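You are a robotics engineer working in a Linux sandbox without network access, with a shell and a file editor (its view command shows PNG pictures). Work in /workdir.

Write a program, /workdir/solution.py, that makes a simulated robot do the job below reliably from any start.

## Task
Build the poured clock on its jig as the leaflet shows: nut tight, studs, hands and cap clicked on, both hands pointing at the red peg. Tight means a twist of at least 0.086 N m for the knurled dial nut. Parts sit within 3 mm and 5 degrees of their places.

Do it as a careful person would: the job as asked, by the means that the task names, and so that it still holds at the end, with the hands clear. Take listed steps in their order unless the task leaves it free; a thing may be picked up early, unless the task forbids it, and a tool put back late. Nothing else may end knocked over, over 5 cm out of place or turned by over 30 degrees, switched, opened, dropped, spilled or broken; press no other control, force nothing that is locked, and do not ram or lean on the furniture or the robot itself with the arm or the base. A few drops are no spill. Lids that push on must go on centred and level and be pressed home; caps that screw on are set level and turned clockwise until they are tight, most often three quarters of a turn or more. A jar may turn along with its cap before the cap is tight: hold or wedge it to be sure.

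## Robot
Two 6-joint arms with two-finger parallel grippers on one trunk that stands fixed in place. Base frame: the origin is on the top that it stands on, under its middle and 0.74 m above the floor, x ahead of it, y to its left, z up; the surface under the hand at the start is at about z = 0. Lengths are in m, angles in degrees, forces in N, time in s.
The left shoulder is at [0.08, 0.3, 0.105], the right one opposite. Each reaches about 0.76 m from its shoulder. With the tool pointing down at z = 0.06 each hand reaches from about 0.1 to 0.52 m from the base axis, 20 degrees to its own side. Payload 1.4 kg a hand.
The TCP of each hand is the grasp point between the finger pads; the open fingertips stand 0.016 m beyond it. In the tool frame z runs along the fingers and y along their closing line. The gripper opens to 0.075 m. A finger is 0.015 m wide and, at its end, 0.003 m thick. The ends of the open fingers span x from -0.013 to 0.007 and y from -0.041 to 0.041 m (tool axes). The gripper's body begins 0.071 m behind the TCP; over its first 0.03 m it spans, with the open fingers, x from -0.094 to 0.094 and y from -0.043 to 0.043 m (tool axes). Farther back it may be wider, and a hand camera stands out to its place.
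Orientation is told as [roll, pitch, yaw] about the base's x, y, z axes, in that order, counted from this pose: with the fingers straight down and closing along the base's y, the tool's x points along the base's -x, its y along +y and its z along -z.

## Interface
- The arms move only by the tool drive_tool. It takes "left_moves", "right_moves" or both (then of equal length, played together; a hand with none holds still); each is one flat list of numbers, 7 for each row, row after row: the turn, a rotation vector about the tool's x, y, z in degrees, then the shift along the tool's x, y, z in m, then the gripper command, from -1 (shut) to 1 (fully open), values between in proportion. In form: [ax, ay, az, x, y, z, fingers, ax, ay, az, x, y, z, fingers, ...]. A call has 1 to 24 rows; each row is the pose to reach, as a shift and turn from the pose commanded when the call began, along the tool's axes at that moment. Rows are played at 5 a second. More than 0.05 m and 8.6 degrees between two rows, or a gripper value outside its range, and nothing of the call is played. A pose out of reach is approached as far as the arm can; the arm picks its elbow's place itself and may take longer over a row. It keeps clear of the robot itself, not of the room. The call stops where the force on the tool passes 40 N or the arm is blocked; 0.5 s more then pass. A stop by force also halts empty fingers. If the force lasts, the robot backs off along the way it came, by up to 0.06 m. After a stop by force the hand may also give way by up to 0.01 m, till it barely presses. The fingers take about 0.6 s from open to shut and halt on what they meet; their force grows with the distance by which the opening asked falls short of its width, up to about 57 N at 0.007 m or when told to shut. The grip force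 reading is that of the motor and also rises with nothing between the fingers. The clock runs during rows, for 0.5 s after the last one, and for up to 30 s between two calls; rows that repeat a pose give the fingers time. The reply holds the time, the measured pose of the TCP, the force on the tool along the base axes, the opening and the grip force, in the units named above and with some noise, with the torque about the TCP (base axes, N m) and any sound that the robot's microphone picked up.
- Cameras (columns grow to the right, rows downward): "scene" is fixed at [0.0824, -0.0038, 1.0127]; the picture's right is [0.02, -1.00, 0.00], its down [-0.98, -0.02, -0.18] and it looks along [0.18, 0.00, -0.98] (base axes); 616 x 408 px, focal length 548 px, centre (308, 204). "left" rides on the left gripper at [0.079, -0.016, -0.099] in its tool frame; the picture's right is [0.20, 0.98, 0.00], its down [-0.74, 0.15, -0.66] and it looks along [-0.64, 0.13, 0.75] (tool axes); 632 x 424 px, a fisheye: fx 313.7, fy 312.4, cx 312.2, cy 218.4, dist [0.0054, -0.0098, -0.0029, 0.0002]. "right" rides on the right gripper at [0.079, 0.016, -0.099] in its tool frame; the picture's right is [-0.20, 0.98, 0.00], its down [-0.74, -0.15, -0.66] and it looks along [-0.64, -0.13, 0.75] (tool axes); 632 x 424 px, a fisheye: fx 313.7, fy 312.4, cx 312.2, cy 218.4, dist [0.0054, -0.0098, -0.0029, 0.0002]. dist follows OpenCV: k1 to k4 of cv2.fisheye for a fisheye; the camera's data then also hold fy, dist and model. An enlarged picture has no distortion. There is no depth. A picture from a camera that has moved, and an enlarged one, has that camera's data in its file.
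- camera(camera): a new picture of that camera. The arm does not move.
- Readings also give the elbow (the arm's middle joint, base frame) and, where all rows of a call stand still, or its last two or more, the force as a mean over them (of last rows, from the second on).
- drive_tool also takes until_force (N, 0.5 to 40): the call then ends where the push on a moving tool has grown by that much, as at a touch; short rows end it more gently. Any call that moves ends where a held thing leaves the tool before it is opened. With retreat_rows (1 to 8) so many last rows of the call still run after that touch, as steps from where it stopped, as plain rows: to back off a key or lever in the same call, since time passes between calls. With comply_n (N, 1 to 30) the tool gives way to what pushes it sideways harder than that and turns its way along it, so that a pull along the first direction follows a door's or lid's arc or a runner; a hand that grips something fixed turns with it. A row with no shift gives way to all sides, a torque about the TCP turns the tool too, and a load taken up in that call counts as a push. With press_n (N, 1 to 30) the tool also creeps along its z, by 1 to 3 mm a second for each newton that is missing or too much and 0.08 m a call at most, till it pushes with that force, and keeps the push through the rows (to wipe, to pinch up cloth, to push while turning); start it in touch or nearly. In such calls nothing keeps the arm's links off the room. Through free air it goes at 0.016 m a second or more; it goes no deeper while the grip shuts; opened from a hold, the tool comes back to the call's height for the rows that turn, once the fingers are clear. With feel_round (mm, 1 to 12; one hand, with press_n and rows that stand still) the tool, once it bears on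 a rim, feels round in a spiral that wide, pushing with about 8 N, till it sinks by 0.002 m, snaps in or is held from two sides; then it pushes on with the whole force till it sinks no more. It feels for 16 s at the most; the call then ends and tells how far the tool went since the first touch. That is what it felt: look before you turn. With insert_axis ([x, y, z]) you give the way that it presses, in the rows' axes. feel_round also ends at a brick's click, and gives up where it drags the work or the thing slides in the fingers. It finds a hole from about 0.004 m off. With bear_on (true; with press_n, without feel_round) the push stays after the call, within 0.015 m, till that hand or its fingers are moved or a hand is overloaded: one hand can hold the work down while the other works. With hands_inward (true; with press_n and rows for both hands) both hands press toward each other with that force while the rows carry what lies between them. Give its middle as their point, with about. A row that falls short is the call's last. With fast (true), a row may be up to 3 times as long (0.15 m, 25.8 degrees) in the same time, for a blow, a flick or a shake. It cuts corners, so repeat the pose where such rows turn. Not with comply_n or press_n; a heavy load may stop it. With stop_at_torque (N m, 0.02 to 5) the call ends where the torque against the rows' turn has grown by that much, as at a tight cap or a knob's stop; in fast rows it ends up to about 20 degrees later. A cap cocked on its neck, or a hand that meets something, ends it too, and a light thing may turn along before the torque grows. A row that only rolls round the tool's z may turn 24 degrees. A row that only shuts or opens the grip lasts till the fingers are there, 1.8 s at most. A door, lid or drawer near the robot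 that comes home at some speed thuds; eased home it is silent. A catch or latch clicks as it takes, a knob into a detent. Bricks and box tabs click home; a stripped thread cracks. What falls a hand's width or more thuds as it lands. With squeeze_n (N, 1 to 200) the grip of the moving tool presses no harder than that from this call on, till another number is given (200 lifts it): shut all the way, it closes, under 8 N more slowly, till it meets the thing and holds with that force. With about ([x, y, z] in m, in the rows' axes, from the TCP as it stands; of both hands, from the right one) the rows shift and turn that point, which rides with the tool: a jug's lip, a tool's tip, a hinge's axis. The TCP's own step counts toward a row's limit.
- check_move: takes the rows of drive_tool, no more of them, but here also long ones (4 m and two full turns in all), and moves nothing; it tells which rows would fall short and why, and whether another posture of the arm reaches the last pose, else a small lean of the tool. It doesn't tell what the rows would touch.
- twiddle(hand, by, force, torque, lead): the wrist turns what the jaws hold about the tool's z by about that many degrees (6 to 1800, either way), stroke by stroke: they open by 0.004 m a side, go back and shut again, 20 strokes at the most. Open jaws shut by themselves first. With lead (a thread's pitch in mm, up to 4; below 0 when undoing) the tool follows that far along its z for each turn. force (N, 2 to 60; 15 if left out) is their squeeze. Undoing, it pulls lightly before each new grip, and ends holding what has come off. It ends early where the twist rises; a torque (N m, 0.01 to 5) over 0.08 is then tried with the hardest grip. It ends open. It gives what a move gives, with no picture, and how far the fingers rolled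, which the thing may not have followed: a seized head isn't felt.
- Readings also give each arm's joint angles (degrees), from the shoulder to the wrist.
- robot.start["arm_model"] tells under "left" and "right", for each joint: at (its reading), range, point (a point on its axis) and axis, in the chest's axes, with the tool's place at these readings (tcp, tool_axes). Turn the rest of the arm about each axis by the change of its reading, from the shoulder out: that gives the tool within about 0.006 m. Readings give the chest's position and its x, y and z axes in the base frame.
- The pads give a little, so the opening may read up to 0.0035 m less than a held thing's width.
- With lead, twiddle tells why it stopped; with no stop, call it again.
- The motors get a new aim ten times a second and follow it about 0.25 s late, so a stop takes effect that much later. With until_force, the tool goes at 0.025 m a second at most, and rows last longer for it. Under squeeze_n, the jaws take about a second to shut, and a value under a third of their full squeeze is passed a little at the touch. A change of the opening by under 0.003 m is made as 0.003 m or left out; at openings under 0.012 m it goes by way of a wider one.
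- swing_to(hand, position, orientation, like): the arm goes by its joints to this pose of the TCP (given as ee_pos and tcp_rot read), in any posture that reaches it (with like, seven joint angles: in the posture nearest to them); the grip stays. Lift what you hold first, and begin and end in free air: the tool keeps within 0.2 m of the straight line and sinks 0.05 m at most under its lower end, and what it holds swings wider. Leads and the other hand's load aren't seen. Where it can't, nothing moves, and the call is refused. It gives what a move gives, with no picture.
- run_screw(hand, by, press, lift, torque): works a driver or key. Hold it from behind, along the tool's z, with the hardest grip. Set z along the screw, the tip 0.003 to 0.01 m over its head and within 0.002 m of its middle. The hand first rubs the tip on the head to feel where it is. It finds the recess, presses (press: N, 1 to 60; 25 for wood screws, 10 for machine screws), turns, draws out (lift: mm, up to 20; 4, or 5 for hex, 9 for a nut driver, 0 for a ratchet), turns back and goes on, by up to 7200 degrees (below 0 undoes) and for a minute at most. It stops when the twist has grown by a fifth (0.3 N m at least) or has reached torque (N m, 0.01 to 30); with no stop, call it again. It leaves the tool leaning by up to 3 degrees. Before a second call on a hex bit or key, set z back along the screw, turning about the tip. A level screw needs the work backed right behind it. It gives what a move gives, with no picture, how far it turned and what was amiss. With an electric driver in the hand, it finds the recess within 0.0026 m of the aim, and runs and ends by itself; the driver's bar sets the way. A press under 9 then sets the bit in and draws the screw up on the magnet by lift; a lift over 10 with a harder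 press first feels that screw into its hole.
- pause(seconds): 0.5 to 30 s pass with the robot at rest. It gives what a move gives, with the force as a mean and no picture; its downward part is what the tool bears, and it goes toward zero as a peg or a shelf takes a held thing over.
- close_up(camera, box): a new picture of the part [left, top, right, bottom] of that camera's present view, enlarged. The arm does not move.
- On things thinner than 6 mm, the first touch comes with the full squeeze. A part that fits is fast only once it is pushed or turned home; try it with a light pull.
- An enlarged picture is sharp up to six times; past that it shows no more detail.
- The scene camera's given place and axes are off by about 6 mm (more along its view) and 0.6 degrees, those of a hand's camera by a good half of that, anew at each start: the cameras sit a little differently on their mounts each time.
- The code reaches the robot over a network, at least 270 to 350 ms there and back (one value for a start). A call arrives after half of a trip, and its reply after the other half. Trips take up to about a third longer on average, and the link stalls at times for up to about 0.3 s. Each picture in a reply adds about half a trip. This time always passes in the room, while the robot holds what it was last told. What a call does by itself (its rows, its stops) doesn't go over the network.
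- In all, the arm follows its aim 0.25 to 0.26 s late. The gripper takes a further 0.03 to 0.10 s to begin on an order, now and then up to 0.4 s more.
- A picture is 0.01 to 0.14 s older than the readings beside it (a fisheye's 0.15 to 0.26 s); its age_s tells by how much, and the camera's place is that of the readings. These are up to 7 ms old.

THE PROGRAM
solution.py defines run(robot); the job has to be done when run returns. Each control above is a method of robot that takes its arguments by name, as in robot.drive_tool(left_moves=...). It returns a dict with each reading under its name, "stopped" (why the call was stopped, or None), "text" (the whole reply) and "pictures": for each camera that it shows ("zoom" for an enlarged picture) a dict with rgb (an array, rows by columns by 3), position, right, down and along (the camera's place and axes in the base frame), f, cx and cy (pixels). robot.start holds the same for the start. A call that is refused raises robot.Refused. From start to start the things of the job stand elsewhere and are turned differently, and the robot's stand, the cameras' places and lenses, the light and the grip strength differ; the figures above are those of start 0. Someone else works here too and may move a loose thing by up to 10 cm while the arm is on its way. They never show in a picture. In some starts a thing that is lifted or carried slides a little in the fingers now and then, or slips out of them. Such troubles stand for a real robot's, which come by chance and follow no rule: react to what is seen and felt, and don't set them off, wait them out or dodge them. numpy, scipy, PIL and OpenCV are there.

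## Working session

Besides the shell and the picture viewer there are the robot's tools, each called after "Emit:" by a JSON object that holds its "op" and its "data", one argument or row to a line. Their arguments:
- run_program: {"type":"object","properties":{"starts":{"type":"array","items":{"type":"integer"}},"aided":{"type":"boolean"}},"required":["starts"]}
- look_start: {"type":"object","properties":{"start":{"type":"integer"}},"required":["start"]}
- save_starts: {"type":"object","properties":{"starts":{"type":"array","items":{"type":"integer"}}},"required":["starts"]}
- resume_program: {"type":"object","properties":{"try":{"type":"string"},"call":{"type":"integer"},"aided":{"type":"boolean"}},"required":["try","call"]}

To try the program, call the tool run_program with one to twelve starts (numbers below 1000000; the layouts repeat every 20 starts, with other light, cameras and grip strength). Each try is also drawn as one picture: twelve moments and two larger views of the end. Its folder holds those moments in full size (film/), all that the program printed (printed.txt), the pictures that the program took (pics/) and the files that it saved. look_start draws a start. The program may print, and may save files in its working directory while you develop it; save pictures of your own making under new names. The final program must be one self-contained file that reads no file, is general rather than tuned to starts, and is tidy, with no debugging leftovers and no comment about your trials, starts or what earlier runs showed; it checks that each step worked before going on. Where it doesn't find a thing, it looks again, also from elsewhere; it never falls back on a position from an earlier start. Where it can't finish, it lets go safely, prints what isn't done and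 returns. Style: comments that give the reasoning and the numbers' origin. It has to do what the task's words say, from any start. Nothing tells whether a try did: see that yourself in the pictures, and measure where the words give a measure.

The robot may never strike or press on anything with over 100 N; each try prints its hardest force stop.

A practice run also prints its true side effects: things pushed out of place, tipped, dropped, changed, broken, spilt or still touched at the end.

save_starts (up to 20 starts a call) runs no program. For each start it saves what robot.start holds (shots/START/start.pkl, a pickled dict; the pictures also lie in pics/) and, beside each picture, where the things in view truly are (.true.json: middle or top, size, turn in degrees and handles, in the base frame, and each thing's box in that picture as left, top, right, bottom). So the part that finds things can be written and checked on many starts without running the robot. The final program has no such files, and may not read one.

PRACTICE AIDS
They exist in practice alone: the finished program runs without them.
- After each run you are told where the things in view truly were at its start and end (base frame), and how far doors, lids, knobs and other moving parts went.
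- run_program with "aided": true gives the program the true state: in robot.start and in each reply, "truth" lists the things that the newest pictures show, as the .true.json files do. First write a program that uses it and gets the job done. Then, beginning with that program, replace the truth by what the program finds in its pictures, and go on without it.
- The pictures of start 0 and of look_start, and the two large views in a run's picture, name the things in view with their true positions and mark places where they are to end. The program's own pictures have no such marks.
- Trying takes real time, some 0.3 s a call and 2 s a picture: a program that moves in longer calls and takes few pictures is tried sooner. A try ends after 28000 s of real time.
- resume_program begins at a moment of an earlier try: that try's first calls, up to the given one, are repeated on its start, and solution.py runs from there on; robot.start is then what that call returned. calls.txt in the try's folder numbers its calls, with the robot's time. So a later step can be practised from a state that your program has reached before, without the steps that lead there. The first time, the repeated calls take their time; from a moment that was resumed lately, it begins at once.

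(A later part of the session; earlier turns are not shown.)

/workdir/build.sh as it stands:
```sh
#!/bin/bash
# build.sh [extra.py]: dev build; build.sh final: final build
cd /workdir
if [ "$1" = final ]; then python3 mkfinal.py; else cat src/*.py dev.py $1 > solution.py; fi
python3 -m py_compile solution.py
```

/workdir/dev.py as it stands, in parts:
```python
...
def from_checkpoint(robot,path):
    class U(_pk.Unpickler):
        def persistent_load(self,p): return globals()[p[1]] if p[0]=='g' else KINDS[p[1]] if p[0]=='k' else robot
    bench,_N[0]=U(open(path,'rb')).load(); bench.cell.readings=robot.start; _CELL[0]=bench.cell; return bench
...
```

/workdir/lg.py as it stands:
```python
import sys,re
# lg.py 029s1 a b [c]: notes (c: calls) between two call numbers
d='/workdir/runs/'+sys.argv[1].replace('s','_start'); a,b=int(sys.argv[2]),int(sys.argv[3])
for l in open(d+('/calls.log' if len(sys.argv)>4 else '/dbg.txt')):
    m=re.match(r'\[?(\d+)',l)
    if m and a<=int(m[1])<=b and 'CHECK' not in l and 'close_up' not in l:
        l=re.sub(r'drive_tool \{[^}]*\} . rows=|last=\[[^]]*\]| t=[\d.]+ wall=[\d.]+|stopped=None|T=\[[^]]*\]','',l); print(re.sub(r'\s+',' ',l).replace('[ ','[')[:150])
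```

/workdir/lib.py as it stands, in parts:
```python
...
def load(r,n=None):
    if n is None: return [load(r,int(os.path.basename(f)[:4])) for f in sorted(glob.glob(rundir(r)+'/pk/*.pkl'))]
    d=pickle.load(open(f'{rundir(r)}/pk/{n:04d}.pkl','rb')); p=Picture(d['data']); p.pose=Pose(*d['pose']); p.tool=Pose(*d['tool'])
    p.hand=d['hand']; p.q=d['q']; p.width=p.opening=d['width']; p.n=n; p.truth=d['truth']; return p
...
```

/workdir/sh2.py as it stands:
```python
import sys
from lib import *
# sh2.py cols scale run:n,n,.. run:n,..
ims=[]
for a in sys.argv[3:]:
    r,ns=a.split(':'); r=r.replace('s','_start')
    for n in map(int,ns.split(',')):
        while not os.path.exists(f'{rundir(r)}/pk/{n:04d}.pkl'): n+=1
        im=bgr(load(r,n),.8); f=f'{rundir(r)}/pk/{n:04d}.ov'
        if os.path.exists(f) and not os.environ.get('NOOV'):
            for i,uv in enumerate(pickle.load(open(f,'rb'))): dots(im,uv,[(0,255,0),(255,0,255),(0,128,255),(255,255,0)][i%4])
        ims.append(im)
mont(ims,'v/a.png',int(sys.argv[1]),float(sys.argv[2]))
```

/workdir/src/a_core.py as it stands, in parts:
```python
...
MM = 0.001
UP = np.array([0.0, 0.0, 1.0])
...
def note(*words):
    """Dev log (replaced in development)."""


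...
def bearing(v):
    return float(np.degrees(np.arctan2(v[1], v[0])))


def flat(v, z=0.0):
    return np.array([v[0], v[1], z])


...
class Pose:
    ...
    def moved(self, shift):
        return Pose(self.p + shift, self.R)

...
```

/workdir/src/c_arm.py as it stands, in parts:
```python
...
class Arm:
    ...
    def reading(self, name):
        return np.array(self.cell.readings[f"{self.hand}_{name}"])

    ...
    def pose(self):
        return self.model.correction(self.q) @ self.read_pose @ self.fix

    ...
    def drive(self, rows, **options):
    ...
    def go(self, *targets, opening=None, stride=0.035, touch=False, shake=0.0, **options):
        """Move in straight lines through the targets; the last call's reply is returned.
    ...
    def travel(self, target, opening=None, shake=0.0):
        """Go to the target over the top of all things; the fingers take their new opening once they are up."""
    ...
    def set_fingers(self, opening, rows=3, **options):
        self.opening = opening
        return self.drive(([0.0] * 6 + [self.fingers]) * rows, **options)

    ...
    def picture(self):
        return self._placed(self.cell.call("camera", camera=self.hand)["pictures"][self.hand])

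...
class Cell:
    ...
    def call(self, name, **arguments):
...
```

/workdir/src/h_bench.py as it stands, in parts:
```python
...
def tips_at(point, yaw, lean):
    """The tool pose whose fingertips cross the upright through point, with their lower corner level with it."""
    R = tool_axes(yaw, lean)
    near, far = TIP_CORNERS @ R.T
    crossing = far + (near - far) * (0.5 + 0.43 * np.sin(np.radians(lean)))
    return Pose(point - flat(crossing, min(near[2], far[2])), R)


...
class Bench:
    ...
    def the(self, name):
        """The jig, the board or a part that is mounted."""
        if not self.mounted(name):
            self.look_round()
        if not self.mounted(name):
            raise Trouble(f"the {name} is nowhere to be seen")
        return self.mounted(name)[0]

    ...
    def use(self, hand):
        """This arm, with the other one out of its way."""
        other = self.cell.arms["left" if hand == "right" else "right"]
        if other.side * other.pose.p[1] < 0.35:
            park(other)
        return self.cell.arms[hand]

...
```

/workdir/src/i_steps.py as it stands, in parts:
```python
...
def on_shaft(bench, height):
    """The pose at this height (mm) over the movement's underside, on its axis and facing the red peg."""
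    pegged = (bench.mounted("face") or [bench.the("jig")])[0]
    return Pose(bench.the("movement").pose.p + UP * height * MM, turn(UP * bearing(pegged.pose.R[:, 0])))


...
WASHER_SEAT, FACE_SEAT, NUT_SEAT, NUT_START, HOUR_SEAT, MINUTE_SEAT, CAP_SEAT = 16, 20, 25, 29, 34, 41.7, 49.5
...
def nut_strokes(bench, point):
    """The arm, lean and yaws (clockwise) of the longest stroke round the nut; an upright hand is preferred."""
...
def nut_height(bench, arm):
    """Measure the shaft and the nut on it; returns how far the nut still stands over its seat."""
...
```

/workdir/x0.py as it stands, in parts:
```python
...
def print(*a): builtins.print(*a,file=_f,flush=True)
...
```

Emit:
{"op": "run_program", "data": {
  "starts": [70,61,67,63,53,69]
}}

```text
start 70: the program ran to its end; ended at 1808 s after 714 calls; force stops 0; side effects: none; picture: runs/045_start70/film.png
truly, at the start (base frame, m): clock jig middle [0.289, 0.0, 0.023], turned -171.0 degrees; clock movement middle [0.342, -0.167, 0.036], turned -76.0 degrees; rubber washer middle [0.306, -0.264, 0.018], turned -94.0 degrees; poured clock face middle [0.314, 0.256, 0.034], turned -107.0 degrees; knurled dial nut middle [0.26, -0.346, 0.013], turned -130.0 degrees; hour stud middle [0.253, -0.165, 0.02], turned -94.0 degrees; hour stud middle [0.175, -0.192, 0.007], turned 97.0 degrees; hour stud middle [0.247, -0.249, 0.02], turned -94.0 degrees; hour stud middle [0.244, -0.291, 0.02], turned -94.0 degrees; short hour hand middle [0.391, -0.27, 0.02], turned -94.0 degrees; long minute hand middle [0.373, -0.324, 0.02], turned -94.0 degrees; centre cap middle [0.333, -0.392, 0.014], turned 82.0 degrees; clock face board middle [0.314, 0.256, 0.016], turned -107.0 degrees;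 clock parts board middle [0.326, -0.265, 0.011], turned -94.0 degrees; purple t-shirt middle [0.568, 0.397, 0.035], its own corners (two of the hem, then the upper outer ends) [[0.649, 0.392, 0.002], [0.573, 0.374, 0.001], [0.552, 0.495, 0.001], [0.629, 0.324, 0.003]], the middle of its top edge [0.476, 0.45, 0.002], 17% lying open; pair of blue shorts middle [0.583, -0.434, 0.034], its own corners (two of the hem, then the upper outer ends) [[0.629, -0.444, 0.001], [0.62, -0.315, 0.001], [0.516, -0.316, 0.006], [0.49, -0.464, 0.002]], the middle of its top edge [0.563, -0.358, 0.001], 18% lying open
truly, at the end (base frame, m): clock jig middle [0.289, 0.0, 0.023], turned -171.0 degrees; clock movement middle [0.289, 0.001, 0.045], turned -81.0 degrees; poured clock face middle [0.29, 0.001, 0.04], turned -170.0 degrees; knurled dial nut middle [0.289, 0.001, 0.047], turned -81.0 degrees; hour stud middle [0.28, 0.06, 0.046], turned -63.0 degrees; hour stud middle [0.231, -0.009, 0.046], turned 144.0 degrees; hour stud middle [0.349, 0.011, 0.046], turned -95.0 degrees; hour stud middle [0.3, -0.058, 0.046], turned -94.0 degrees; short hour hand middle [0.292, -0.018, 0.056], turned -170.0 degrees; long minute hand middle [0.294, -0.029, 0.064], turned -171.0 degrees; centre cap middle [0.289, 0.001, 0.073], turned 151.0 degrees; clock parts board middle [0.326, -0.265, 0.011], turned -94.0 degrees; clock face board middle [0.314, 0.256, 0.016], turned -107.0 degrees; purple t-shirt middle [0.568, 0.397, 0.035], its own corners (two of the hem, then the upper outer ends) [[0.649, 0.392, 0.002], [0.573, 0.374, 0.001], [0.552, 0.495, 0.001], [0.629, 0.324, 0.003]], the middle of its top edge [0.476, 0.45, 0.002], 17% lying open; pair of blue shorts middle [0.583, -0.434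, 0.034], its own corners (two of the hem, then the upper outer ends) [[0.629, -0.444, 0.001], [0.62, -0.315, 0.001], [0.516, -0.316, 0.006], [0.49, -0.464, 0.002]], the middle of its top edge [0.563, -0.358, 0.001], 18% lying open
The clock is built.

start 61: the program ran to its end; ended at 1965 s after 832 calls; force stops 0; side effects: none; picture: runs/045_start61/film.png
truly, at the start (base frame, m): clock jig middle [0.312, -0.053, 0.023], turned -90.0 degrees; clock movement middle [0.323, -0.222, 0.036], turned -113.0 degrees; rubber washer middle [0.307, -0.303, 0.018], turned -90.0 degrees; poured clock face middle [0.328, 0.25, 0.034], turned -108.0 degrees; knurled dial nut middle [0.249, -0.406, 0.013], turned 7.0 degrees; hour stud middle [0.247, -0.208, 0.02], turned -90.0 degrees; hour stud middle [0.247, -0.25, 0.02], turned -90.0 degrees; hour stud middle [0.152, -0.271, 0.007], turned 89.0 degrees; hour stud middle [0.27, -0.341, 0.016], turned 59.0 degrees; short hour hand middle [0.391, -0.303, 0.02], turned -90.0 degrees; long minute hand middle [0.377, -0.358, 0.02], turned -90.0 degrees; centre cap middle [0.27, -0.443, 0.005], turned -121.0 degrees; clock parts board middle [0.327, -0.303, 0.011], turned -90.0 degrees; clock face board middle [0.328, 0.25, 0.016], turned -108.0 degrees; purple t-shirt middle [0.568, 0.347, 0.035], its own corners (two of the hem, then the upper outer ends) [[0.649, 0.342, 0.002], [0.573, 0.324, 0.001], [0.552, 0.445, 0.001], [0.629, 0.274, 0.003]], the middle of its top edge [0.476, 0.4, 0.002], 17% lying open; pair of blue shorts middle [0.583, -0.484, 0.034], its own corners (two of the hem, then the upper outer ends) [[0.629, -0.494, 0.001], [0.62, -0.365, 0.001], [0.516, -0.366, 0.006],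 [0.49, -0.514, 0.002]], the middle of its top edge [0.563, -0.408, 0.001], 18% lying open
truly, at the end (base frame, m): clock jig middle [0.312, -0.053, 0.023], turned -90.0 degrees; clock movement middle [0.311, -0.053, 0.045], turned 90.0 degrees; poured clock face middle [0.312, -0.052, 0.04], turned -90.0 degrees; knurled dial nut middle [0.311, -0.053, 0.047], turned 73.0 degrees; hour stud middle [0.311, 0.008, 0.046], turned -75.0 degrees; hour stud middle [0.372, -0.052, 0.046], turned -45.0 degrees; hour stud middle [0.312, -0.112, 0.046], turned 154.0 degrees; hour stud middle [0.252, -0.053, 0.046], turned 105.0 degrees; short hour hand middle [0.331, -0.053, 0.056], turned -90.0 degrees; long minute hand middle [0.342, -0.053, 0.064], turned -90.0 degrees; centre cap middle [0.311, -0.053, 0.073], turned 16.0 degrees; clock parts board middle [0.327, -0.303, 0.011], turned -90.0 degrees; clock face board middle [0.328, 0.25, 0.016], turned -108.0 degrees; purple t-shirt middle [0.568, 0.347, 0.035], its own corners (two of the hem, then the upper outer ends) [[0.649, 0.342, 0.002], [0.573, 0.324, 0.001], [0.552, 0.445, 0.001], [0.629, 0.274, 0.003]], the middle of its top edge [0.476, 0.4, 0.002], 17% lying open; pair of blue shorts middle [0.583, -0.484, 0.034], its own corners (two of the hem, then the upper outer ends) [[0.629, -0.494, 0.001], [0.62, -0.365, 0.001], [0.516, -0.366, 0.006], [0.49, -0.514, 0.002]], the middle of its top edge [0.563, -0.408, 0.001], 18% lying open
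The clock is built.

start 67: the program ran to its end; ended at 1904 s after 1013 calls; force stops 0; side effects: none; picture: runs/045_start67/film.png
truly, at the start (base frame, m): clock jig middle [0.273, -0.054, 0.023], turned -108.0 degrees; clock movement middle [0.338, -0.199, 0.036], turned 5.0 degrees; rubber washer middle [0.307, -0.303, 0.018], turned -90.0 degrees; poured clock face middle [0.331, 0.251, 0.034], turned -105.0 degrees; knurled dial nut middle [0.252, -0.388, 0.013], turned -90.0 degrees; hour stud middle [0.247, -0.208, 0.02], turned -90.0 degrees; hour stud middle [0.162, -0.245, 0.007], turned 161.0 degrees; hour stud middle [0.247, -0.292, 0.02], turned -90.0 degrees; hour stud middle [0.15, -0.321, 0.007], turned 89.0 degrees; short hour hand middle [0.391, -0.303, 0.02], turned -90.0 degrees; long minute hand middle [0.377, -0.358, 0.02], turned -90.0 degrees; centre cap middle [0.29, -0.418, 0.014], turned 76.0 degrees; clock parts board middle [0.327, -0.303, 0.011], turned -90.0 degrees; clock face board middle [0.331, 0.251, 0.016], turned -105.0 degrees; purple t-shirt middle [0.568, 0.347, 0.035], its own corners (two of the hem, then the upper outer ends) [[0.649, 0.342, 0.002], [0.573, 0.324, 0.001], [0.552, 0.445, 0.001], [0.629, 0.274, 0.003]], the middle of its top edge [0.476, 0.4, 0.002], 17% lying open; pair of blue shorts middle [0.583, -0.484, 0.034], its own corners (two of the hem, then the upper outer ends) [[0.629, -0.494, 0.001], [0.62, -0.365, 0.001], [0.516, -0.366, 0.006], [0.49, -0.514, 0.002]], the middle of its top edge [0.563, -0.408, 0.001], 18% lying open
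truly, at the end (base frame, m): clock jig middle [0.273, -0.054, 0.023], turned -109.0 degrees; clock movement middle [0.273, -0.054, 0.045], turned 71.0 degrees; poured clock face middle [0.272, -0.054, 0.04], turned -108.0 degrees; knurled dial nut middle [0.273, -0.054, 0.047], turned -40.0 degrees; hour stud middle [0.291, 0.003, 0.046], turned -77.0 degrees; hour stud middle [0.215, -0.035, 0.046], turned 106.0 degrees; hour stud middle [0.329, -0.073, 0.046], turned -28.0 degrees; hour stud middle [0.253, -0.111, 0.046], turned 173.0 degrees; short hour hand middle [0.291, -0.06, 0.056], turned -108.0 degrees; long minute hand middle [0.302, -0.064, 0.064], turned -108.0 degrees; centre cap middle [0.273, -0.054, 0.073], turned 149.0 degrees; clock parts board middle [0.327, -0.303, 0.011], turned -90.0 degrees; clock face board middle [0.331, 0.251, 0.016], turned -105.0 degrees; purple t-shirt middle [0.568, 0.347, 0.035], its own corners (two of the hem, then the upper outer ends) [[0.649, 0.342, 0.002], [0.573, 0.324, 0.001], [0.552, 0.445, 0.001], [0.629, 0.274, 0.003]], the middle of its top edge [0.476, 0.4, 0.002], 17% lying open; pair of blue shorts middle [0.583, -0.484, 0.034], its own corners (two of the hem, then the upper outer ends) [[0.629, -0.494, 0.001], [0.62, -0.365, 0.001], [0.516, -0.366, 0.006], [0.49, -0.514, 0.002]], the middle of its top edge [0.563, -0.408, 0.001], 18% lying open
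The clock is built.

start 63: the program ran to its end; ended at 1983 s after 787 calls; force stops 0; side effects: none; picture: runs/045_start63/film.png
truly, at the start (base frame, m): clock jig middle [0.312, -0.003, 0.023], turned -90.0 degrees; clock movement middle [0.256, -0.409, 0.032], turned 171.0 degrees; rubber washer middle [0.307, -0.253, 0.018], turned -90.0 degrees; poured clock face middle [0.301, 0.237, 0.034], turned -102.0 degrees; knurled dial nut middle [0.252, -0.338, 0.013], turned -90.0 degrees; hour stud middle [0.285, -0.175, 0.016], turned -2.0 degrees; hour stud middle [0.247, -0.2, 0.02], turned -90.0 degrees; hour stud middle [0.247, -0.242, 0.02], turned -90.0 degrees; hour stud middle [0.247, -0.284, 0.02], turned -90.0 degrees; short hour hand middle [0.391, -0.253, 0.02], turned -90.0 degrees; long minute hand middle [0.377, -0.308, 0.02], turned -90.0 degrees; centre cap middle [0.318, -0.417, 0.006], turned 6.0 degrees; clock parts board middle [0.327, -0.253, 0.011], turned -90.0 degrees; clock face board middle [0.301, 0.237, 0.016], turned -102.0 degrees; purple t-shirt middle [0.568, 0.397, 0.035], its own corners (two of the hem, then the upper outer ends) [[0.649, 0.392, 0.002], [0.573, 0.374, 0.001], [0.552, 0.495, 0.001], [0.629, 0.324, 0.003]], the middle of its top edge [0.476, 0.45, 0.002], 17% lying open; pair of blue shorts middle [0.583, -0.434, 0.034], its own corners (two of the hem, then the upper outer ends) [[0.629, -0.444, 0.001], [0.62, -0.315, 0.001], [0.516, -0.316, 0.006], [0.49, -0.464, 0.002]], the middle of its top edge [0.563, -0.358, 0.001], 18% lying open
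truly, at the end (base frame, m): clock jig middle [0.312, -0.003, 0.023], turned -90.0 degrees; clock movement middle [0.312, -0.003, 0.045], turned -91.0 degrees; rubber washer middle [0.311, -0.002, 0.036], turned -64.0 degrees; poured clock face middle [0.311, -0.002, 0.04], turned -91.0 degrees; knurled dial nut middle [0.312, -0.003, 0.047], turned -20.0 degrees; hour stud middle [0.31, -0.062, 0.046], turned 38.0 degrees; hour stud middle [0.251, -0.001, 0.046], turned -59.0 degrees; hour stud middle [0.312, 0.058, 0.046], turned -28.0 degrees; hour stud middle [0.371, -0.003, 0.046], turned -17.0 degrees; short hour hand middle [0.331, -0.003, 0.056], turned -90.0 degrees; long minute hand middle [0.342, -0.003, 0.064], turned -91.0 degrees; centre cap middle [0.312, -0.003, 0.073], turned 161.0 degrees; clock parts board middle [0.327, -0.253, 0.011], turned -90.0 degrees; clock face board middle [0.301, 0.237, 0.016], turned -102.0 degrees; purple t-shirt middle [0.568, 0.397, 0.035], its own corners (two of the hem, then the upper outer ends) [[0.649, 0.392, 0.002], [0.573, 0.374, 0.001], [0.552, 0.495, 0.001], [0.629, 0.324, 0.003]], the middle of its top edge [0.476, 0.45, 0.002], 17% lying open; pair of blue shorts middle [0.583, -0.434, 0.034], its own corners (two of the hem, then the upper outer ends) [[0.629, -0.444, 0.001], [0.62, -0.315, 0.001], [0.516, -0.316, 0.006], [0.49, -0.464, 0.002]], the middle of its top edge [0.563, -0.358, 0.001], 18% lying open
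The clock is built.

start 53: the program ran to its end; ended at 1677 s after 650 calls; force stops 0; side effects: none; picture: runs/045_start53/film.png
truly, at the start (base frame, m): clock jig middle [0.334, 0.001, 0.023], turned -96.0 degrees; clock movement middle [0.314, -0.172, 0.036], turned 166.0 degrees; rubber washer middle [0.306, -0.249, 0.018], turned -85.0 degrees; poured clock face middle [0.312, 0.281, 0.034], turned -53.0 degrees; knurled dial nut middle [0.274, -0.365, 0.013], turned -132.0 degrees; hour stud middle [0.278, -0.159, 0.016], turned 175.0 degrees; hour stud middle [0.241, -0.202, 0.02], turned -85.0 degrees; hour stud middle [0.27, -0.25, 0.016], turned 153.0 degrees; hour stud middle [0.229, -0.302, 0.016], turned -150.0 degrees; short hour hand middle [0.39, -0.242, 0.02], turned -85.0 degrees; long minute hand middle [0.381, -0.298, 0.02], turned -85.0 degrees; centre cap middle [0.331, -0.356, 0.014], turned 7.0 degrees; clock face board middle [0.312, 0.281, 0.016], turned -53.0 degrees; clock parts board middle [0.326, -0.248, 0.011], turned -85.0 degrees; purple t-shirt middle [0.568, 0.397, 0.035], its own corners (two of the hem, then the upper outer ends) [[0.649, 0.392, 0.002], [0.573, 0.374, 0.001], [0.552, 0.495, 0.001], [0.629, 0.324, 0.003]], the middle of its top edge [0.476, 0.45, 0.002], 17% lying open; pair of blue shorts middle [0.583, -0.434, 0.034], its own corners (two of the hem, then the upper outer ends) [[0.629, -0.444, 0.001], [0.62, -0.315, 0.001], [0.516, -0.316, 0.006], [0.49, -0.464, 0.002]], the middle of its top edge [0.563, -0.358, 0.001], 18% lying open
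truly, at the end (base frame, m): clock jig middle [0.334, 0.001, 0.023], turned -96.0 degrees; clock movement middle [0.334, 0.0, 0.045], turned -96.0 degrees; poured clock face middle [0.335, 0.001, 0.04], turned -96.0 degrees; knurled dial nut middle [0.334, 0.0, 0.047], turned -99.0 degrees; hour stud middle [0.328, -0.059, 0.046], turned 49.0 degrees; hour stud middle [0.341, 0.061, 0.046], turned -70.0 degrees; hour stud middle [0.394, -0.005, 0.046], turned -180.0 degrees; hour stud middle [0.275, 0.007, 0.046], turned -150.0 degrees; short hour hand middle [0.353, -0.002, 0.056], turned -97.0 degrees; long minute hand middle [0.364, -0.003, 0.064], turned -96.0 degrees; centre cap middle [0.334, 0.0, 0.073], turned 61.0 degrees; clock face board middle [0.312, 0.281, 0.016], turned -53.0 degrees; clock parts board middle [0.326, -0.247, 0.011], turned -85.0 degrees; purple t-shirt middle [0.568, 0.397, 0.035], its own corners (two of the hem, then the upper outer ends) [[0.649, 0.392, 0.002], [0.573, 0.374, 0.001], [0.552, 0.495, 0.001], [0.629, 0.324, 0.003]], the middle of its top edge [0.476, 0.45, 0.002], 17% lying open; pair of blue shorts middle [0.583, -0.434, 0.034], its own corners (two of the hem, then the upper outer ends) [[0.629, -0.444, 0.001], [0.62, -0.315, 0.001], [0.516, -0.316, 0.006], [0.49, -0.464, 0.002]], the middle of its top edge [0.563, -0.358, 0.001], 18% lying open
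The clock is built.

start 69: the program ran to its end; ended at 1682 s after 729 calls; force stops 0; side effects: none; picture: runs/045_start69/film.png
truly, at the start (base frame, m): clock jig middle [0.312, -0.003, 0.023], turned -90.0 degrees; clock movement middle [0.375, -0.154, 0.036], turned -73.0 degrees; rubber washer middle [0.307, -0.253, 0.018], turned -90.0 degrees; poured clock face middle [0.287, 0.26, 0.034], turned -77.0 degrees; knurled dial nut middle [0.227, -0.343, 0.013], turned 50.0 degrees; hour stud middle [0.247, -0.158, 0.02], turned -90.0 degrees; hour stud middle [0.247, -0.2, 0.02], turned -90.0 degrees; hour stud middle [0.145, -0.25, 0.007], turned -113.0 degrees; hour stud middle [0.277, -0.303, 0.016], turned -10.0 degrees; short hour hand middle [0.391, -0.253, 0.02], turned -90.0 degrees; long minute hand middle [0.377, -0.308, 0.02], turned -90.0 degrees; centre cap middle [0.32, -0.417, 0.005], turned 150.0 degrees; clock parts board middle [0.327, -0.253, 0.011], turned -90.0 degrees; clock face board middle [0.287, 0.26, 0.016], turned -77.0 degrees; purple t-shirt middle [0.568, 0.397, 0.035], its own corners (two of the hem, then the upper outer ends) [[0.649, 0.392, 0.002], [0.573, 0.374, 0.001], [0.552, 0.495, 0.001], [0.629, 0.324, 0.003]], the middle of its top edge [0.476, 0.45, 0.002], 17% lying open; pair of blue shorts middle [0.583, -0.434, 0.034], its own corners (two of the hem, then the upper outer ends) [[0.629, -0.444, 0.001], [0.62, -0.315, 0.001], [0.516, -0.316, 0.006], [0.49, -0.464, 0.002]], the middle of its top edge [0.563, -0.358, 0.001], 18% lying open
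truly, at the end (base frame, m): clock jig middle [0.312, -0.003, 0.023], turned -90.0 degrees; clock movement middle [0.312, -0.003, 0.045], turned -1.0 degrees; poured clock face middle [0.312, -0.003, 0.04], turned -90.0 degrees; knurled dial nut middle [0.312, -0.003, 0.047], turned 40.0 degrees; hour stud middle [0.252, -0.002, 0.046], turned -59.0 degrees; hour stud middle [0.372, -0.003, 0.046], turned -75.0 degrees; hour stud middle [0.312, -0.063, 0.046], turned -54.0 degrees; hour stud middle [0.313, 0.057, 0.046], turned 35.0 degrees; short hour hand middle [0.331, -0.003, 0.056], turned -91.0 degrees; long minute hand middle [0.342, -0.003, 0.064], turned -91.0 degrees; centre cap middle [0.312, -0.003, 0.073], turned -134.0 degrees; clock face board middle [0.287, 0.26, 0.016], turned -77.0 degrees; clock parts board middle [0.327, -0.253, 0.011], turned -90.0 degrees; purple t-shirt middle [0.568, 0.397, 0.035], its own corners (two of the hem, then the upper outer ends) [[0.649, 0.392, 0.002], [0.573, 0.374, 0.001], [0.552, 0.495, 0.001], [0.629, 0.324, 0.003]], the middle of its top edge [0.476, 0.45, 0.002], 17% lying open; pair of blue shorts middle [0.583, -0.434, 0.034], its own corners (two of the hem, then the upper outer ends) [[0.629, -0.444, 0.001], [0.62, -0.315, 0.001], [0.516, -0.316, 0.006], [0.49, -0.464, 0.002]], the middle of its top edge [0.563, -0.358, 0.001], 18% lying open
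The clock is built.
```

```bash
cd /workdir && for d in runs/045_*; do echo $d $(grep -o "heard: [^'\"]*" $d/calls.log | sort | uniq -c | tr -s ' ' | tr '\n' ';') $(grep -c LOST $d/dbg.txt); grep LOST $d/dbg.txt; done; grep -h "stroke" runs/045_*/dbg.txt | grep -v "None\|strokes" | cut -c1-175 | head -14
```

```text
runs/045_start53 7 heard: snap; 0
runs/045_start61 7 heard: snap; 1
[96] LOST the movement is not in the fingers
runs/045_start63 7 heard: snap; 2
[146] LOST the fingers do not get down to the face
[556] LOST the stud does not go onto its seat
runs/045_start67 7 heard: snap; 2
[376] LOST the right arm does not get to its place
[578] LOST the right arm does not get to its place
runs/045_start69 7 heard: snap; 0
runs/045_start70 7 heard: snap; 0
[286] stroke 83.46 2180.57 stopped in row 19 (left hand): the torque grew by the amount asked; the commanded pose is now the measured one [ 0.  0. -0.] [ 4.1 -3.9  4. ] 20.60
[291] stroke 4.00 2200.57 stopped in row 3 (left hand): the torque grew by the amount asked; the commanded pose is now the measured one [-0.1  0.   0. ] [-1.  -1.2 -0.5] 21.00
[376] stroke 94.26 2192.32 stopped in row 22 (right hand): the torque grew by the amount asked; the commanded pose is now the measured one [-0. -0.  0.] [-1.3 -0.2 -0.3] 20.60
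[381] stroke 3.80 2212.32 stopped in row 3 (right hand): the torque grew by the amount asked; the commanded pose is now the measured one [ 0.   0.1 -0. ] [1.8 2.6 2. ] 20.50
[369] stroke 101.90 2197.99 stopped in row 21 (right hand): the torque grew by the amount asked; the commanded pose is now the measured one [ 0. -0. -0.] [-3.2 -3.3 -0.2] 20.5
[374] stroke 10.02 2217.99 stopped in row 5 (right hand): the torque grew by the amount asked; the commanded pose is now the measured one [ 0.  0. -0.] [0.7 1.6 0.5] 20.50
[283] stroke 91.07 2187.76 stopped in row 22 (right hand): the torque grew by the amount asked; the commanded pose is now the measured one [ 0.  -0.1 -0. ] [-0.8  1.5  0.1] 20
[288] stroke 2.91 2207.76 stopped in row 3 (right hand): the torque grew by the amount asked; the commanded pose is now the measured one [-0. -0.  0.] [0.6 1.7 0.9] 20.50
[274] stroke 98.87 2194.86 stopped in row 24 (right hand): the torque grew by the amount asked; the commanded pose is now the measured one [-0.1  0.  -0. ] [4.3 4.4 2.8] 20.40
[279] stroke 8.50 2214.86 stopped in row 4 (right hand): the torque grew by the amount asked; the commanded pose is now the measured one [-0.1  0.   0. ] [ 1.5  1.2 -1.2] 20.4
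[364] stroke 87.61 2185.16 stopped in row 19 (left hand): the torque grew by the amount asked; the commanded pose is now the measured one [ 0.   0.1 -0. ] [ 2.9 -4.1  2.9] 20.
[369] stroke 3.50 2205.16 stopped in row 3 (left hand): the torque grew by the amount asked; the commanded pose is now the measured one [ 0.1 -0.  -0. ] [ 2.5 -3.3  2.7] 20.70
```

View /workdir/runs/045_start70/film.png

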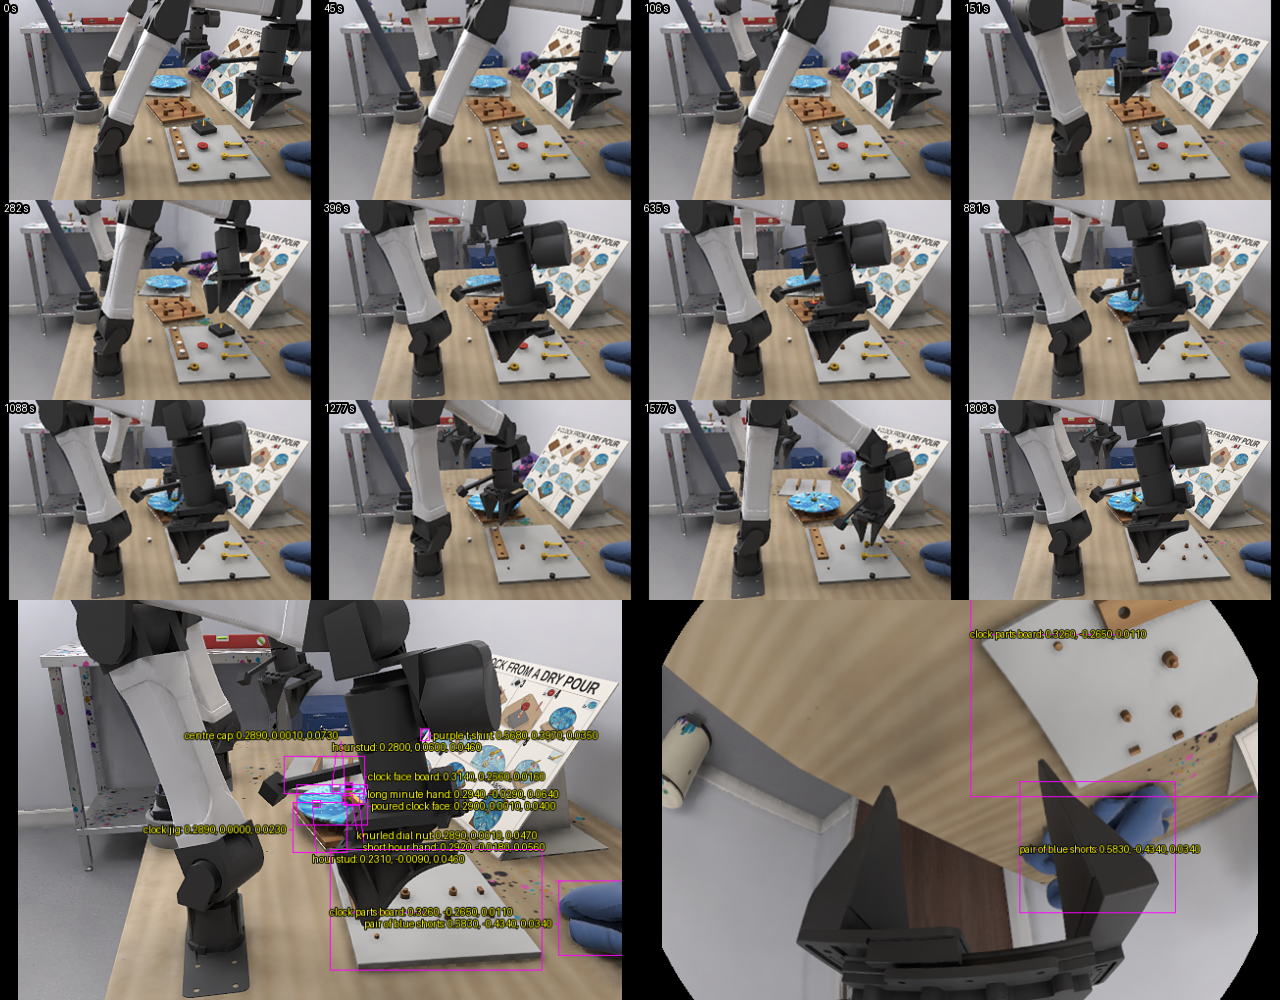

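```bash
cd /workdir && cat > x.py <<'E'
def run(robot):
    b=from_checkpoint(robot,'/workdir/runs/045_start53/ck6.pkl'); nut=b.the('nut')
    arm,lean,yaws=nut_strokes(b,on_shaft(b,NUT_SEAT+2).p); arm,h=b.use(arm.hand),on_shaft(b,NUT_SEAT+2).p[2]
    g=lambda y: tips_at(flat(nut.pose.p,h),y,lean); y=yaws[len(yaws)//3]
    arm.travel(g(y).moved(UP*.016),0.031,shake=.3); nut_height(b,arm); arm.go(g(y),stride=3*MM,shake=.3)
    def log(t):
        arm.drive(([0.0]*6+[arm.fingers])*8); T=arm.reading('ft_torque')[2]; arm.picture()
        tr=[e for e in b.cell.truth if 'nut' in str(e.get('name'))] if isinstance(b.cell.truth,list) else b.cell.truth
        note(t,f'cmd {y:.1f} hand {bearing(np.cross(arm.pose.R[:,1],UP)):.1f} Tz {T:.3f}',[{k:v for k,v in e.items() if 'turn' in k} for e in tr] if isinstance(tr,list) else str(tr)[:300])
    for k in range(4): y-=2; arm.go(g(y),touch=True); log('free')
    arm.set_fingers(0,7,squeeze_n=57); log('grip')
    for k in range(12): y-=1; arm.go(g(y),touch=True); log('turn')
    arm.set_fingers(0.031,4); log('open')
E
./build.sh x.py; grep "CHECKPOINT 6" runs/045_start53/dbg.txt; python3 lg.py 045s63 138 165 | cut -c1-110 | grep -v seen
```

```text
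[299] CHECKPOINT 6 299
[139] spot face 0.91 [302.6 237.6 31. ] 0.00 [0.4 0.4 0. ] 
[141] plan face 0.63 (313,315,50 y-12 l35) 31.00 (307,75,57 y-0 l35) 
[144] spot face 0.51 [306.1 236.4 31. ] 0.00 [3.6 -1.2 0. ] 
[146] miss [4.7 -0.7 3.1] 
[146] LOST the fingers do not get down to the face 
```

Emit:
{"op": "resume_program", "data": {
  "try": "045_start53",
  "call": 299,
  "aided": true
}}

```text
start 53: the program ran to its end; ended at 1026 s after 59 calls; force stops 0; side effects: none; picture: runs/046_start53/film.png
truly, at the start (base frame, m): clock jig middle [0.334, 0.001, 0.023], turned -96.0 degrees; clock movement middle [0.314, -0.172, 0.036], turned 166.0 degrees; rubber washer middle [0.306, -0.249, 0.018], turned -85.0 degrees; poured clock face middle [0.312, 0.281, 0.034], turned -53.0 degrees; knurled dial nut middle [0.274, -0.365, 0.013], turned -132.0 degrees; hour stud middle [0.278, -0.159, 0.016], turned 175.0 degrees; hour stud middle [0.241, -0.202, 0.02], turned -85.0 degrees; hour stud middle [0.27, -0.25, 0.016], turned 153.0 degrees; hour stud middle [0.229, -0.302, 0.016], turned -150.0 degrees; short hour hand middle [0.39, -0.242, 0.02], turned -85.0 degrees; long minute hand middle [0.381, -0.298, 0.02], turned -85.0 degrees; centre cap middle [0.331, -0.356, 0.014], turned 7.0 degrees; clock face board middle [0.312, 0.281, 0.016], turned -53.0 degrees; clock parts board middle [0.326, -0.248, 0.011], turned -85.0 degrees; purple t-shirt middle [0.568, 0.397, 0.035], its own corners (two of the hem, then the upper outer ends) [[0.649, 0.392, 0.002], [0.573, 0.374, 0.001], [0.552, 0.495, 0.001], [0.629, 0.324, 0.003]], the middle of its top edge [0.476, 0.45, 0.002], 17% lying open; pair of blue shorts middle [0.583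, -0.434, 0.034], its own corners (two of the hem, then the upper outer ends) [[0.629, -0.444, 0.001], [0.62, -0.315, 0.001], [0.516, -0.316, 0.006], [0.49, -0.464, 0.002]], the middle of its top edge [0.563, -0.358, 0.001], 18% lying open
truly, at the end (base frame, m): clock jig middle [0.334, 0.001, 0.023], turned -96.0 degrees; clock movement middle [0.334, 0.001, 0.045], turned -98.0 degrees; poured clock face middle [0.335, 0.001, 0.04], turned -98.0 degrees; knurled dial nut middle [0.334, 0.001, 0.047], turned -106.0 degrees; hour stud middle [0.278, -0.159, 0.016], turned 175.0 degrees; hour stud middle [0.241, -0.202, 0.02], turned -85.0 degrees; hour stud middle [0.27, -0.25, 0.016], turned 153.0 degrees; hour stud middle [0.229, -0.302, 0.016], turned -150.0 degrees; short hour hand middle [0.39, -0.242, 0.02], turned -85.0 degrees; long minute hand middle [0.381, -0.298, 0.02], turned -85.0 degrees; centre cap middle [0.331, -0.356, 0.014], turned 7.0 degrees; clock parts board middle [0.326, -0.248, 0.011], turned -85.0 degrees; clock leaflet middle [0.593, 0.044, 0.133], turned -95.0 degrees; clock face board middle [0.312, 0.281, 0.016], turned -53.0 degrees; pair of blue shorts middle [0.583, -0.434, 0.034], its own corners (two of the hem, then the upper outer ends) [[0.629, -0.444, 0.001], [0.62, -0.315, 0.001], [0.516, -0.316, 0.006], [0.49, -0.464, 0.002]], the middle of its top edge [0.563, -0.358, 0.001], 18% lying open
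```

```bash
cd /workdir && cut -c1-110 $(ls -d runs/* | tail -1)/dbg.txt; python3 sh2.py 2 0.6 045s63:139,144; python3 lg.py 045s63 222 240 | cut -c1-110 | grep -v seen
```

```text
[303] nut 0.80 0.69 [334.9   0.8  18.5] [-0.   0.  24.7]
[307] free cmd -14.3 hand -14.1 Tz 0.030 [{}, {}]
[310] free cmd -16.3 hand -15.9 Tz 0.010 [{}, {}]
[313] free cmd -18.3 hand -17.9 Tz 0.000 [{}, {}]
[316] free cmd -20.3 hand -20.0 Tz -0.010 [{}, {}]
[319] grip cmd -20.3 hand -20.1 Tz 0.010 [{}, {}]
[322] turn cmd -21.3 hand -20.8 Tz 0.080 [{}, {}]
[325] turn cmd -22.3 hand -21.6 Tz 0.110 [{}, {}]
[328] turn cmd -23.3 hand -22.5 Tz 0.120 [{}, {}]
[331] turn cmd -24.3 hand -23.2 Tz 0.090 [{}, {}]
[334] turn cmd -25.3 hand -24.4 Tz 0.140 [{}, {}]
[337] turn cmd -26.3 hand -25.4 Tz 0.130 [{}, {}]
[340] turn cmd -27.3 hand -26.0 Tz 0.100 [{}, {}]
[343] turn cmd -28.3 hand -27.3 Tz 0.150 [{}, {}]
[346] turn cmd -29.3 hand -28.4 Tz 0.110 [{}, {}]
[349] turn cmd -30.3 hand -29.1 Tz 0.110 [{}, {}]
[352] turn cmd -31.3 hand -30.1 Tz 0.120 [{}, {}]
[355] turn cmd -32.3 hand -31.0 Tz 0.170 [{}, {}]
[358] open cmd -32.3 hand -31.6 Tz 0.040 [{}, {}]
[224] follow jig 0.56 0.56 [0.2 -0.5 0. ] 
[224] follow board 0.69 0.69 [0.6 0.1 0. ] 
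[227] spot face 0.91 [307.3 238.1 31. ] 0.00 [0.4 1.2 0. ] 
[229] plan face 0.82 (283,164,50 y-14 l35) 31.00 (306,-80,57 y-0 l35) 
[232] spot face 0.78 [308.1 237.7 31. ] 0.00 [0.8 -0.4 0. ] 
[234] miss [0.9 -0.5 1. ] 
[235] width 24.50 
[236] spot face 0.71 [310. 237.9 31. ] 0.00 [1.9 0.2 0. ] 
[238] hold face 0.36 [-0.3 -0.1 -0.3] [-0.4 0.2 0.5] 
[238] NOTE slid face 0.43 [-0.2 -0.3 -2.8] [-0.1 0.2 1. ] 
```

View /workdir/v/a.png

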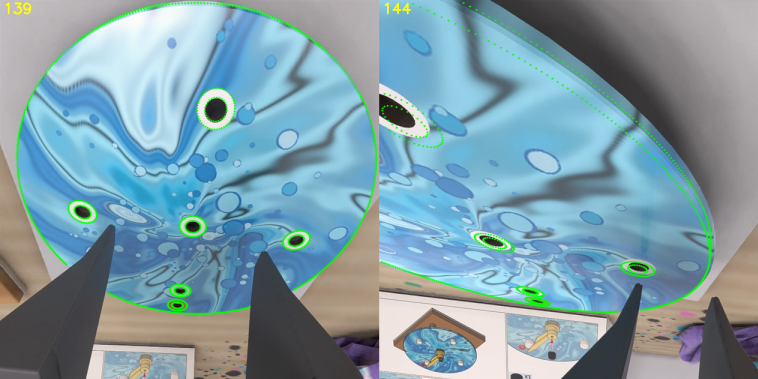

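```bash
cd /workdir && python3 -c "
import json;d=json.load(open('start0/pics/000_right.true.json')) if __import__('os').path.exists('start0/pics/000_right.true.json') else None
import glob;f=glob.glob('shots/6/pics/*right*.true.json')[0];d=json.load(open(f));print(str(d)[:300])
import pickle;t=pickle.load(open(sorted(glob.glob('runs/046_start53/pk/*.pkl'))[-1],'rb'))['truth'];print([e for e in t if 'nut' in str(e)][:1])
for f in sorted(glob.glob('runs/046_start53/pk/*.pkl'))[1:]:
    t=pickle.load(open(f,'rb'))['truth']; print(f[-8:-4],[[v for k,v in e.items() if 'yaw' in k or 'deg' in k] for n in ('nut','movement') for e in [e for e in t if n in str(e.get('name'))][:1]],end=' ')
"
```

```text
{'time_s': 0.0, 'things': [{'name': 'clock jig', 'centre': [0.312, -0.003, 0.023], 'size': [0.15, 0.18, 0.046], 'yaw': -90.0, 'tilt': 0, 'foot_top_z': [0.0, 0.046], 'box': [472, -105, 654, 125]}, {'name': 'clock movement', 'centre': [0.369, -0.418, 0.027], 'size': [0.056, 0.056, 0.054], 'yaw': -15.0
[{'name': 'knurled dial nut', 'centre': [0.334, 0.001, 0.047], 'size': [0.022, 0.022, 0.008], 'yaw': -106.0, 'tilt': 0, 'foot_top_z': [0.043, 0.051]}]
0307 [[-100.0], [-97.0]] 0310 [[-100.0], [-97.0]] 0313 [[-100.0], [-97.0]] 0316 [[-100.0], [-97.0]] 0319 [[-100.0], [-97.0]] 0322 [[-101.0], [-97.0]] 0325 [[-101.0], [-98.0]] 0328 [[-101.0], [-98.0]] 0331 [[-102.0], [-98.0]] 0334 [[-102.0], [-98.0]] 0337 [[-102.0], [-98.0]] 0340 [[-103.0], [-98.0]] 0343 [[-103.0], [-98.0]] 0346 [[-104.0], [-98.0]] 0349 [[-105.0], [-98.0]] 0352 [[-106.0], [-98.0]] 0355 [[-106.0], [-98.0]] 0358 [[-106.0], [-98.0]] 
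```

```bash
cd /workdir && cat > x.py <<'E'
def run(robot):
    b=from_checkpoint(robot,'/workdir/runs/045_start53/ck6.pkl'); nut=b.the('nut')
    arm,lean,yaws=nut_strokes(b,on_shaft(b,NUT_SEAT+2).p); arm,h=b.use(arm.hand),on_shaft(b,NUT_SEAT+2).p[2]
    g=lambda y: tips_at(flat(nut.pose.p,h),y,lean); y=yaws[1]
    arm.travel(g(y).moved(UP*.016),0.031,shake=.3); nut_height(b,arm); arm.go(g(y),stride=3*MM,shake=.3)
    def log(t):
        T=[]
        for _ in range(8): b.cell.call('pause',seconds=0.5); T.append(arm.reading('ft_torque')[2])
        arm.picture(); tr=[[e['yaw'] for e in b.cell.truth if n in e['name']][:1] for n in ('nut','movement','jig')]
        note(t,f'cmd {y:.1f} hand {bearing(np.cross(arm.pose.R[:,1],UP)):.1f} Tz {np.mean(T):.3f} sd {np.std(T):.3f}',tr); return np.mean(T)
    for k in range(3): y-=3; arm.go(g(y),touch=True); log('free')
    arm.set_fingers(0,7,squeeze_n=57); log('grip')
    for k in range(24):
        y-=1 if k<3 else 4; arm.go(g(y),touch=True)
        if log('turn')>0.45: break
    arm.set_fingers(0.031,4); log('open')
E
./build.sh x.py
```

```text
(no output)
```

Emit:
{"op": "resume_program", "data": {
  "try": "045_start53",
  "call": 299,
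  "aided": true
}}

```text
start 53: the program ran to its end; ended at 1322 s after 295 calls; force stops 0; side effects: none; picture: runs/047_start53/film.png
truly, at the start (base frame, m): clock jig middle [0.334, 0.001, 0.023], turned -96.0 degrees; clock movement middle [0.314, -0.172, 0.036], turned 166.0 degrees; rubber washer middle [0.306, -0.249, 0.018], turned -85.0 degrees; poured clock face middle [0.312, 0.281, 0.034], turned -53.0 degrees; knurled dial nut middle [0.274, -0.365, 0.013], turned -132.0 degrees; hour stud middle [0.278, -0.159, 0.016], turned 175.0 degrees; hour stud middle [0.241, -0.202, 0.02], turned -85.0 degrees; hour stud middle [0.27, -0.25, 0.016], turned 153.0 degrees; hour stud middle [0.229, -0.302, 0.016], turned -150.0 degrees; short hour hand middle [0.39, -0.242, 0.02], turned -85.0 degrees; long minute hand middle [0.381, -0.298, 0.02], turned -85.0 degrees; centre cap middle [0.331, -0.356, 0.014], turned 7.0 degrees; clock face board middle [0.312, 0.281, 0.016], turned -53.0 degrees; clock parts board middle [0.326, -0.248, 0.011], turned -85.0 degrees; purple t-shirt middle [0.568, 0.397, 0.035], its own corners (two of the hem, then the upper outer ends) [[0.649, 0.392, 0.002], [0.573, 0.374, 0.001], [0.552, 0.495, 0.001], [0.629, 0.324, 0.003]], the middle of its top edge [0.476, 0.45, 0.002], 17% lying open; pair of blue shorts middle [0.583, -0.434, 0.034], its own corners (two of the hem, then the upper outer ends) [[0.629, -0.444, 0.001], [0.62, -0.315, 0.001], [0.516, -0.316, 0.006], [0.49, -0.464, 0.002]], the middle of its top edge [0.563, -0.358, 0.001], 18% lying open
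truly, at the end (base frame, m): clock jig middle [0.334, 0.001, 0.023], turned -97.0 degrees; clock movement middle [0.334, 0.001, 0.045], turned -98.0 degrees; poured clock face middle [0.335, 0.001, 0.04], turned -98.0 degrees; knurled dial nut middle [0.334, 0.001, 0.047], turned -146.0 degrees; hour stud middle [0.278, -0.159, 0.016], turned 175.0 degrees; hour stud middle [0.241, -0.202, 0.02], turned -85.0 degrees; hour stud middle [0.27, -0.25, 0.016], turned 153.0 degrees; hour stud middle [0.229, -0.302, 0.016], turned -150.0 degrees; short hour hand middle [0.39, -0.242, 0.02], turned -85.0 degrees; long minute hand middle [0.381, -0.298, 0.02], turned -85.0 degrees; centre cap middle [0.331, -0.356, 0.014], turned 7.0 degrees; clock parts board middle [0.326, -0.248, 0.011], turned -85.0 degrees; clock leaflet middle [0.593, 0.044, 0.133], turned -95.0 degrees; clock face board middle [0.312, 0.281, 0.016], turned -53.0 degrees; pair of blue shorts middle [0.583, -0.434, 0.034], its own corners (two of the hem, then the upper outer ends) [[0.629, -0.444, 0.001], [0.62, -0.315, 0.001], [0.516, -0.316, 0.006], [0.49, -0.464, 0.002]], the middle of its top edge [0.563, -0.358, 0.001], 18% lying open
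```

```bash
cd /workdir && d=$(ls -d runs/* | tail -1); cut -c1-110 $d/dbg.txt; grep -o "heard: [^'\"]*" $d/calls.log
```

```text
[303] nut 0.80 0.70 [333.7   0.2  17.8] [-0.  -0.  24.9]
[314] free cmd 47.7 hand 48.0 Tz 0.035 sd 0.013 [[-100.0], [-97.0], [-96.0]]
[324] free cmd 44.7 hand 45.1 Tz 0.020 sd 0.017 [[-100.0], [-97.0], [-96.0]]
[334] free cmd 41.7 hand 42.1 Tz 0.034 sd 0.017 [[-100.0], [-97.0], [-96.0]]
[344] grip cmd 41.7 hand 41.9 Tz 0.041 sd 0.016 [[-100.0], [-97.0], [-96.0]]
[354] turn cmd 40.7 hand 41.1 Tz 0.046 sd 0.016 [[-101.0], [-98.0], [-96.0]]
[364] turn cmd 39.7 hand 40.3 Tz 0.089 sd 0.015 [[-101.0], [-98.0], [-96.0]]
[374] turn cmd 38.7 hand 39.1 Tz 0.085 sd 0.012 [[-102.0], [-98.0], [-96.0]]
[384] turn cmd 34.7 hand 35.3 Tz 0.105 sd 0.027 [[-102.0], [-98.0], [-96.0]]
[394] turn cmd 30.7 hand 31.4 Tz 0.108 sd 0.033 [[-104.0], [-98.0], [-96.0]]
[404] turn cmd 26.7 hand 27.5 Tz 0.126 sd 0.015 [[-108.0], [-98.0], [-96.0]]
[414] turn cmd 22.7 hand 23.6 Tz 0.128 sd 0.032 [[-111.0], [-98.0], [-96.0]]
[424] turn cmd 18.7 hand 19.5 Tz 0.156 sd 0.036 [[-115.0], [-98.0], [-96.0]]
[434] turn cmd 14.7 hand 15.7 Tz 0.169 sd 0.049 [[-119.0], [-98.0], [-96.0]]
[444] turn cmd 10.7 hand 11.7 Tz 0.176 sd 0.037 [[-122.0], [-98.0], [-96.0]]
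[454] turn cmd 6.7 hand 7.7 Tz 0.207 sd 0.043 [[-125.0], [-98.0], [-96.0]]
[464] turn cmd 2.7 hand 4.0 Tz 0.206 sd 0.047 [[-128.0], [-98.0], [-96.0]]
[474] turn cmd -1.3 hand 0.2 Tz 0.249 sd 0.052 [[-132.0], [-98.0], [-96.0]]
[484] turn cmd -5.3 hand -3.9 Tz 0.261 sd 0.056 [[-135.0], [-98.0], [-96.0]]
[494] turn cmd -9.3 hand -7.9 Tz 0.286 sd 0.078 [[-138.0], [-98.0], [-97.0]]
[504] turn cmd -13.3 hand -11.8 Tz 0.261 sd 0.052 [[-139.0], [-98.0], [-97.0]]
[514] turn cmd -17.3 hand -15.6 Tz 0.250 sd 0.055 [[-141.0], [-98.0], [-97.0]]
[524] turn cmd -21.3 hand -19.9 Tz 0.235 sd 0.046 [[-142.0], [-98.0], [-97.0]]
[534] turn cmd -25.3 hand -24.2 Tz 0.214 sd 0.029 [[-143.0], [-98.0], [-97.0]]
[544] turn cmd -29.3 hand -28.6 Tz 0.186 sd 0.031 [[-143.0], [-98.0], [-97.0]]
[554] turn cmd -33.3 hand -32.5 Tz 0.149 sd 0.026 [[-143.0], [-98.0], [-97.0]]
[564] turn cmd -37.3 hand -36.3 Tz 0.140 sd 0.014 [[-144.0], [-98.0], [-97.0]]
[574] turn cmd -41.3 hand -40.1 Tz 0.210 sd 0.026 [[-145.0], [-98.0], [-97.0]]
[584] turn cmd -45.3 hand -43.8 Tz 0.297 sd 0.040 [[-146.0], [-98.0], [-97.0]]
[594] open cmd -45.3 hand -44.9 Tz 0.046 sd 0.013 [[-146.0], [-98.0], [-97.0]]
```

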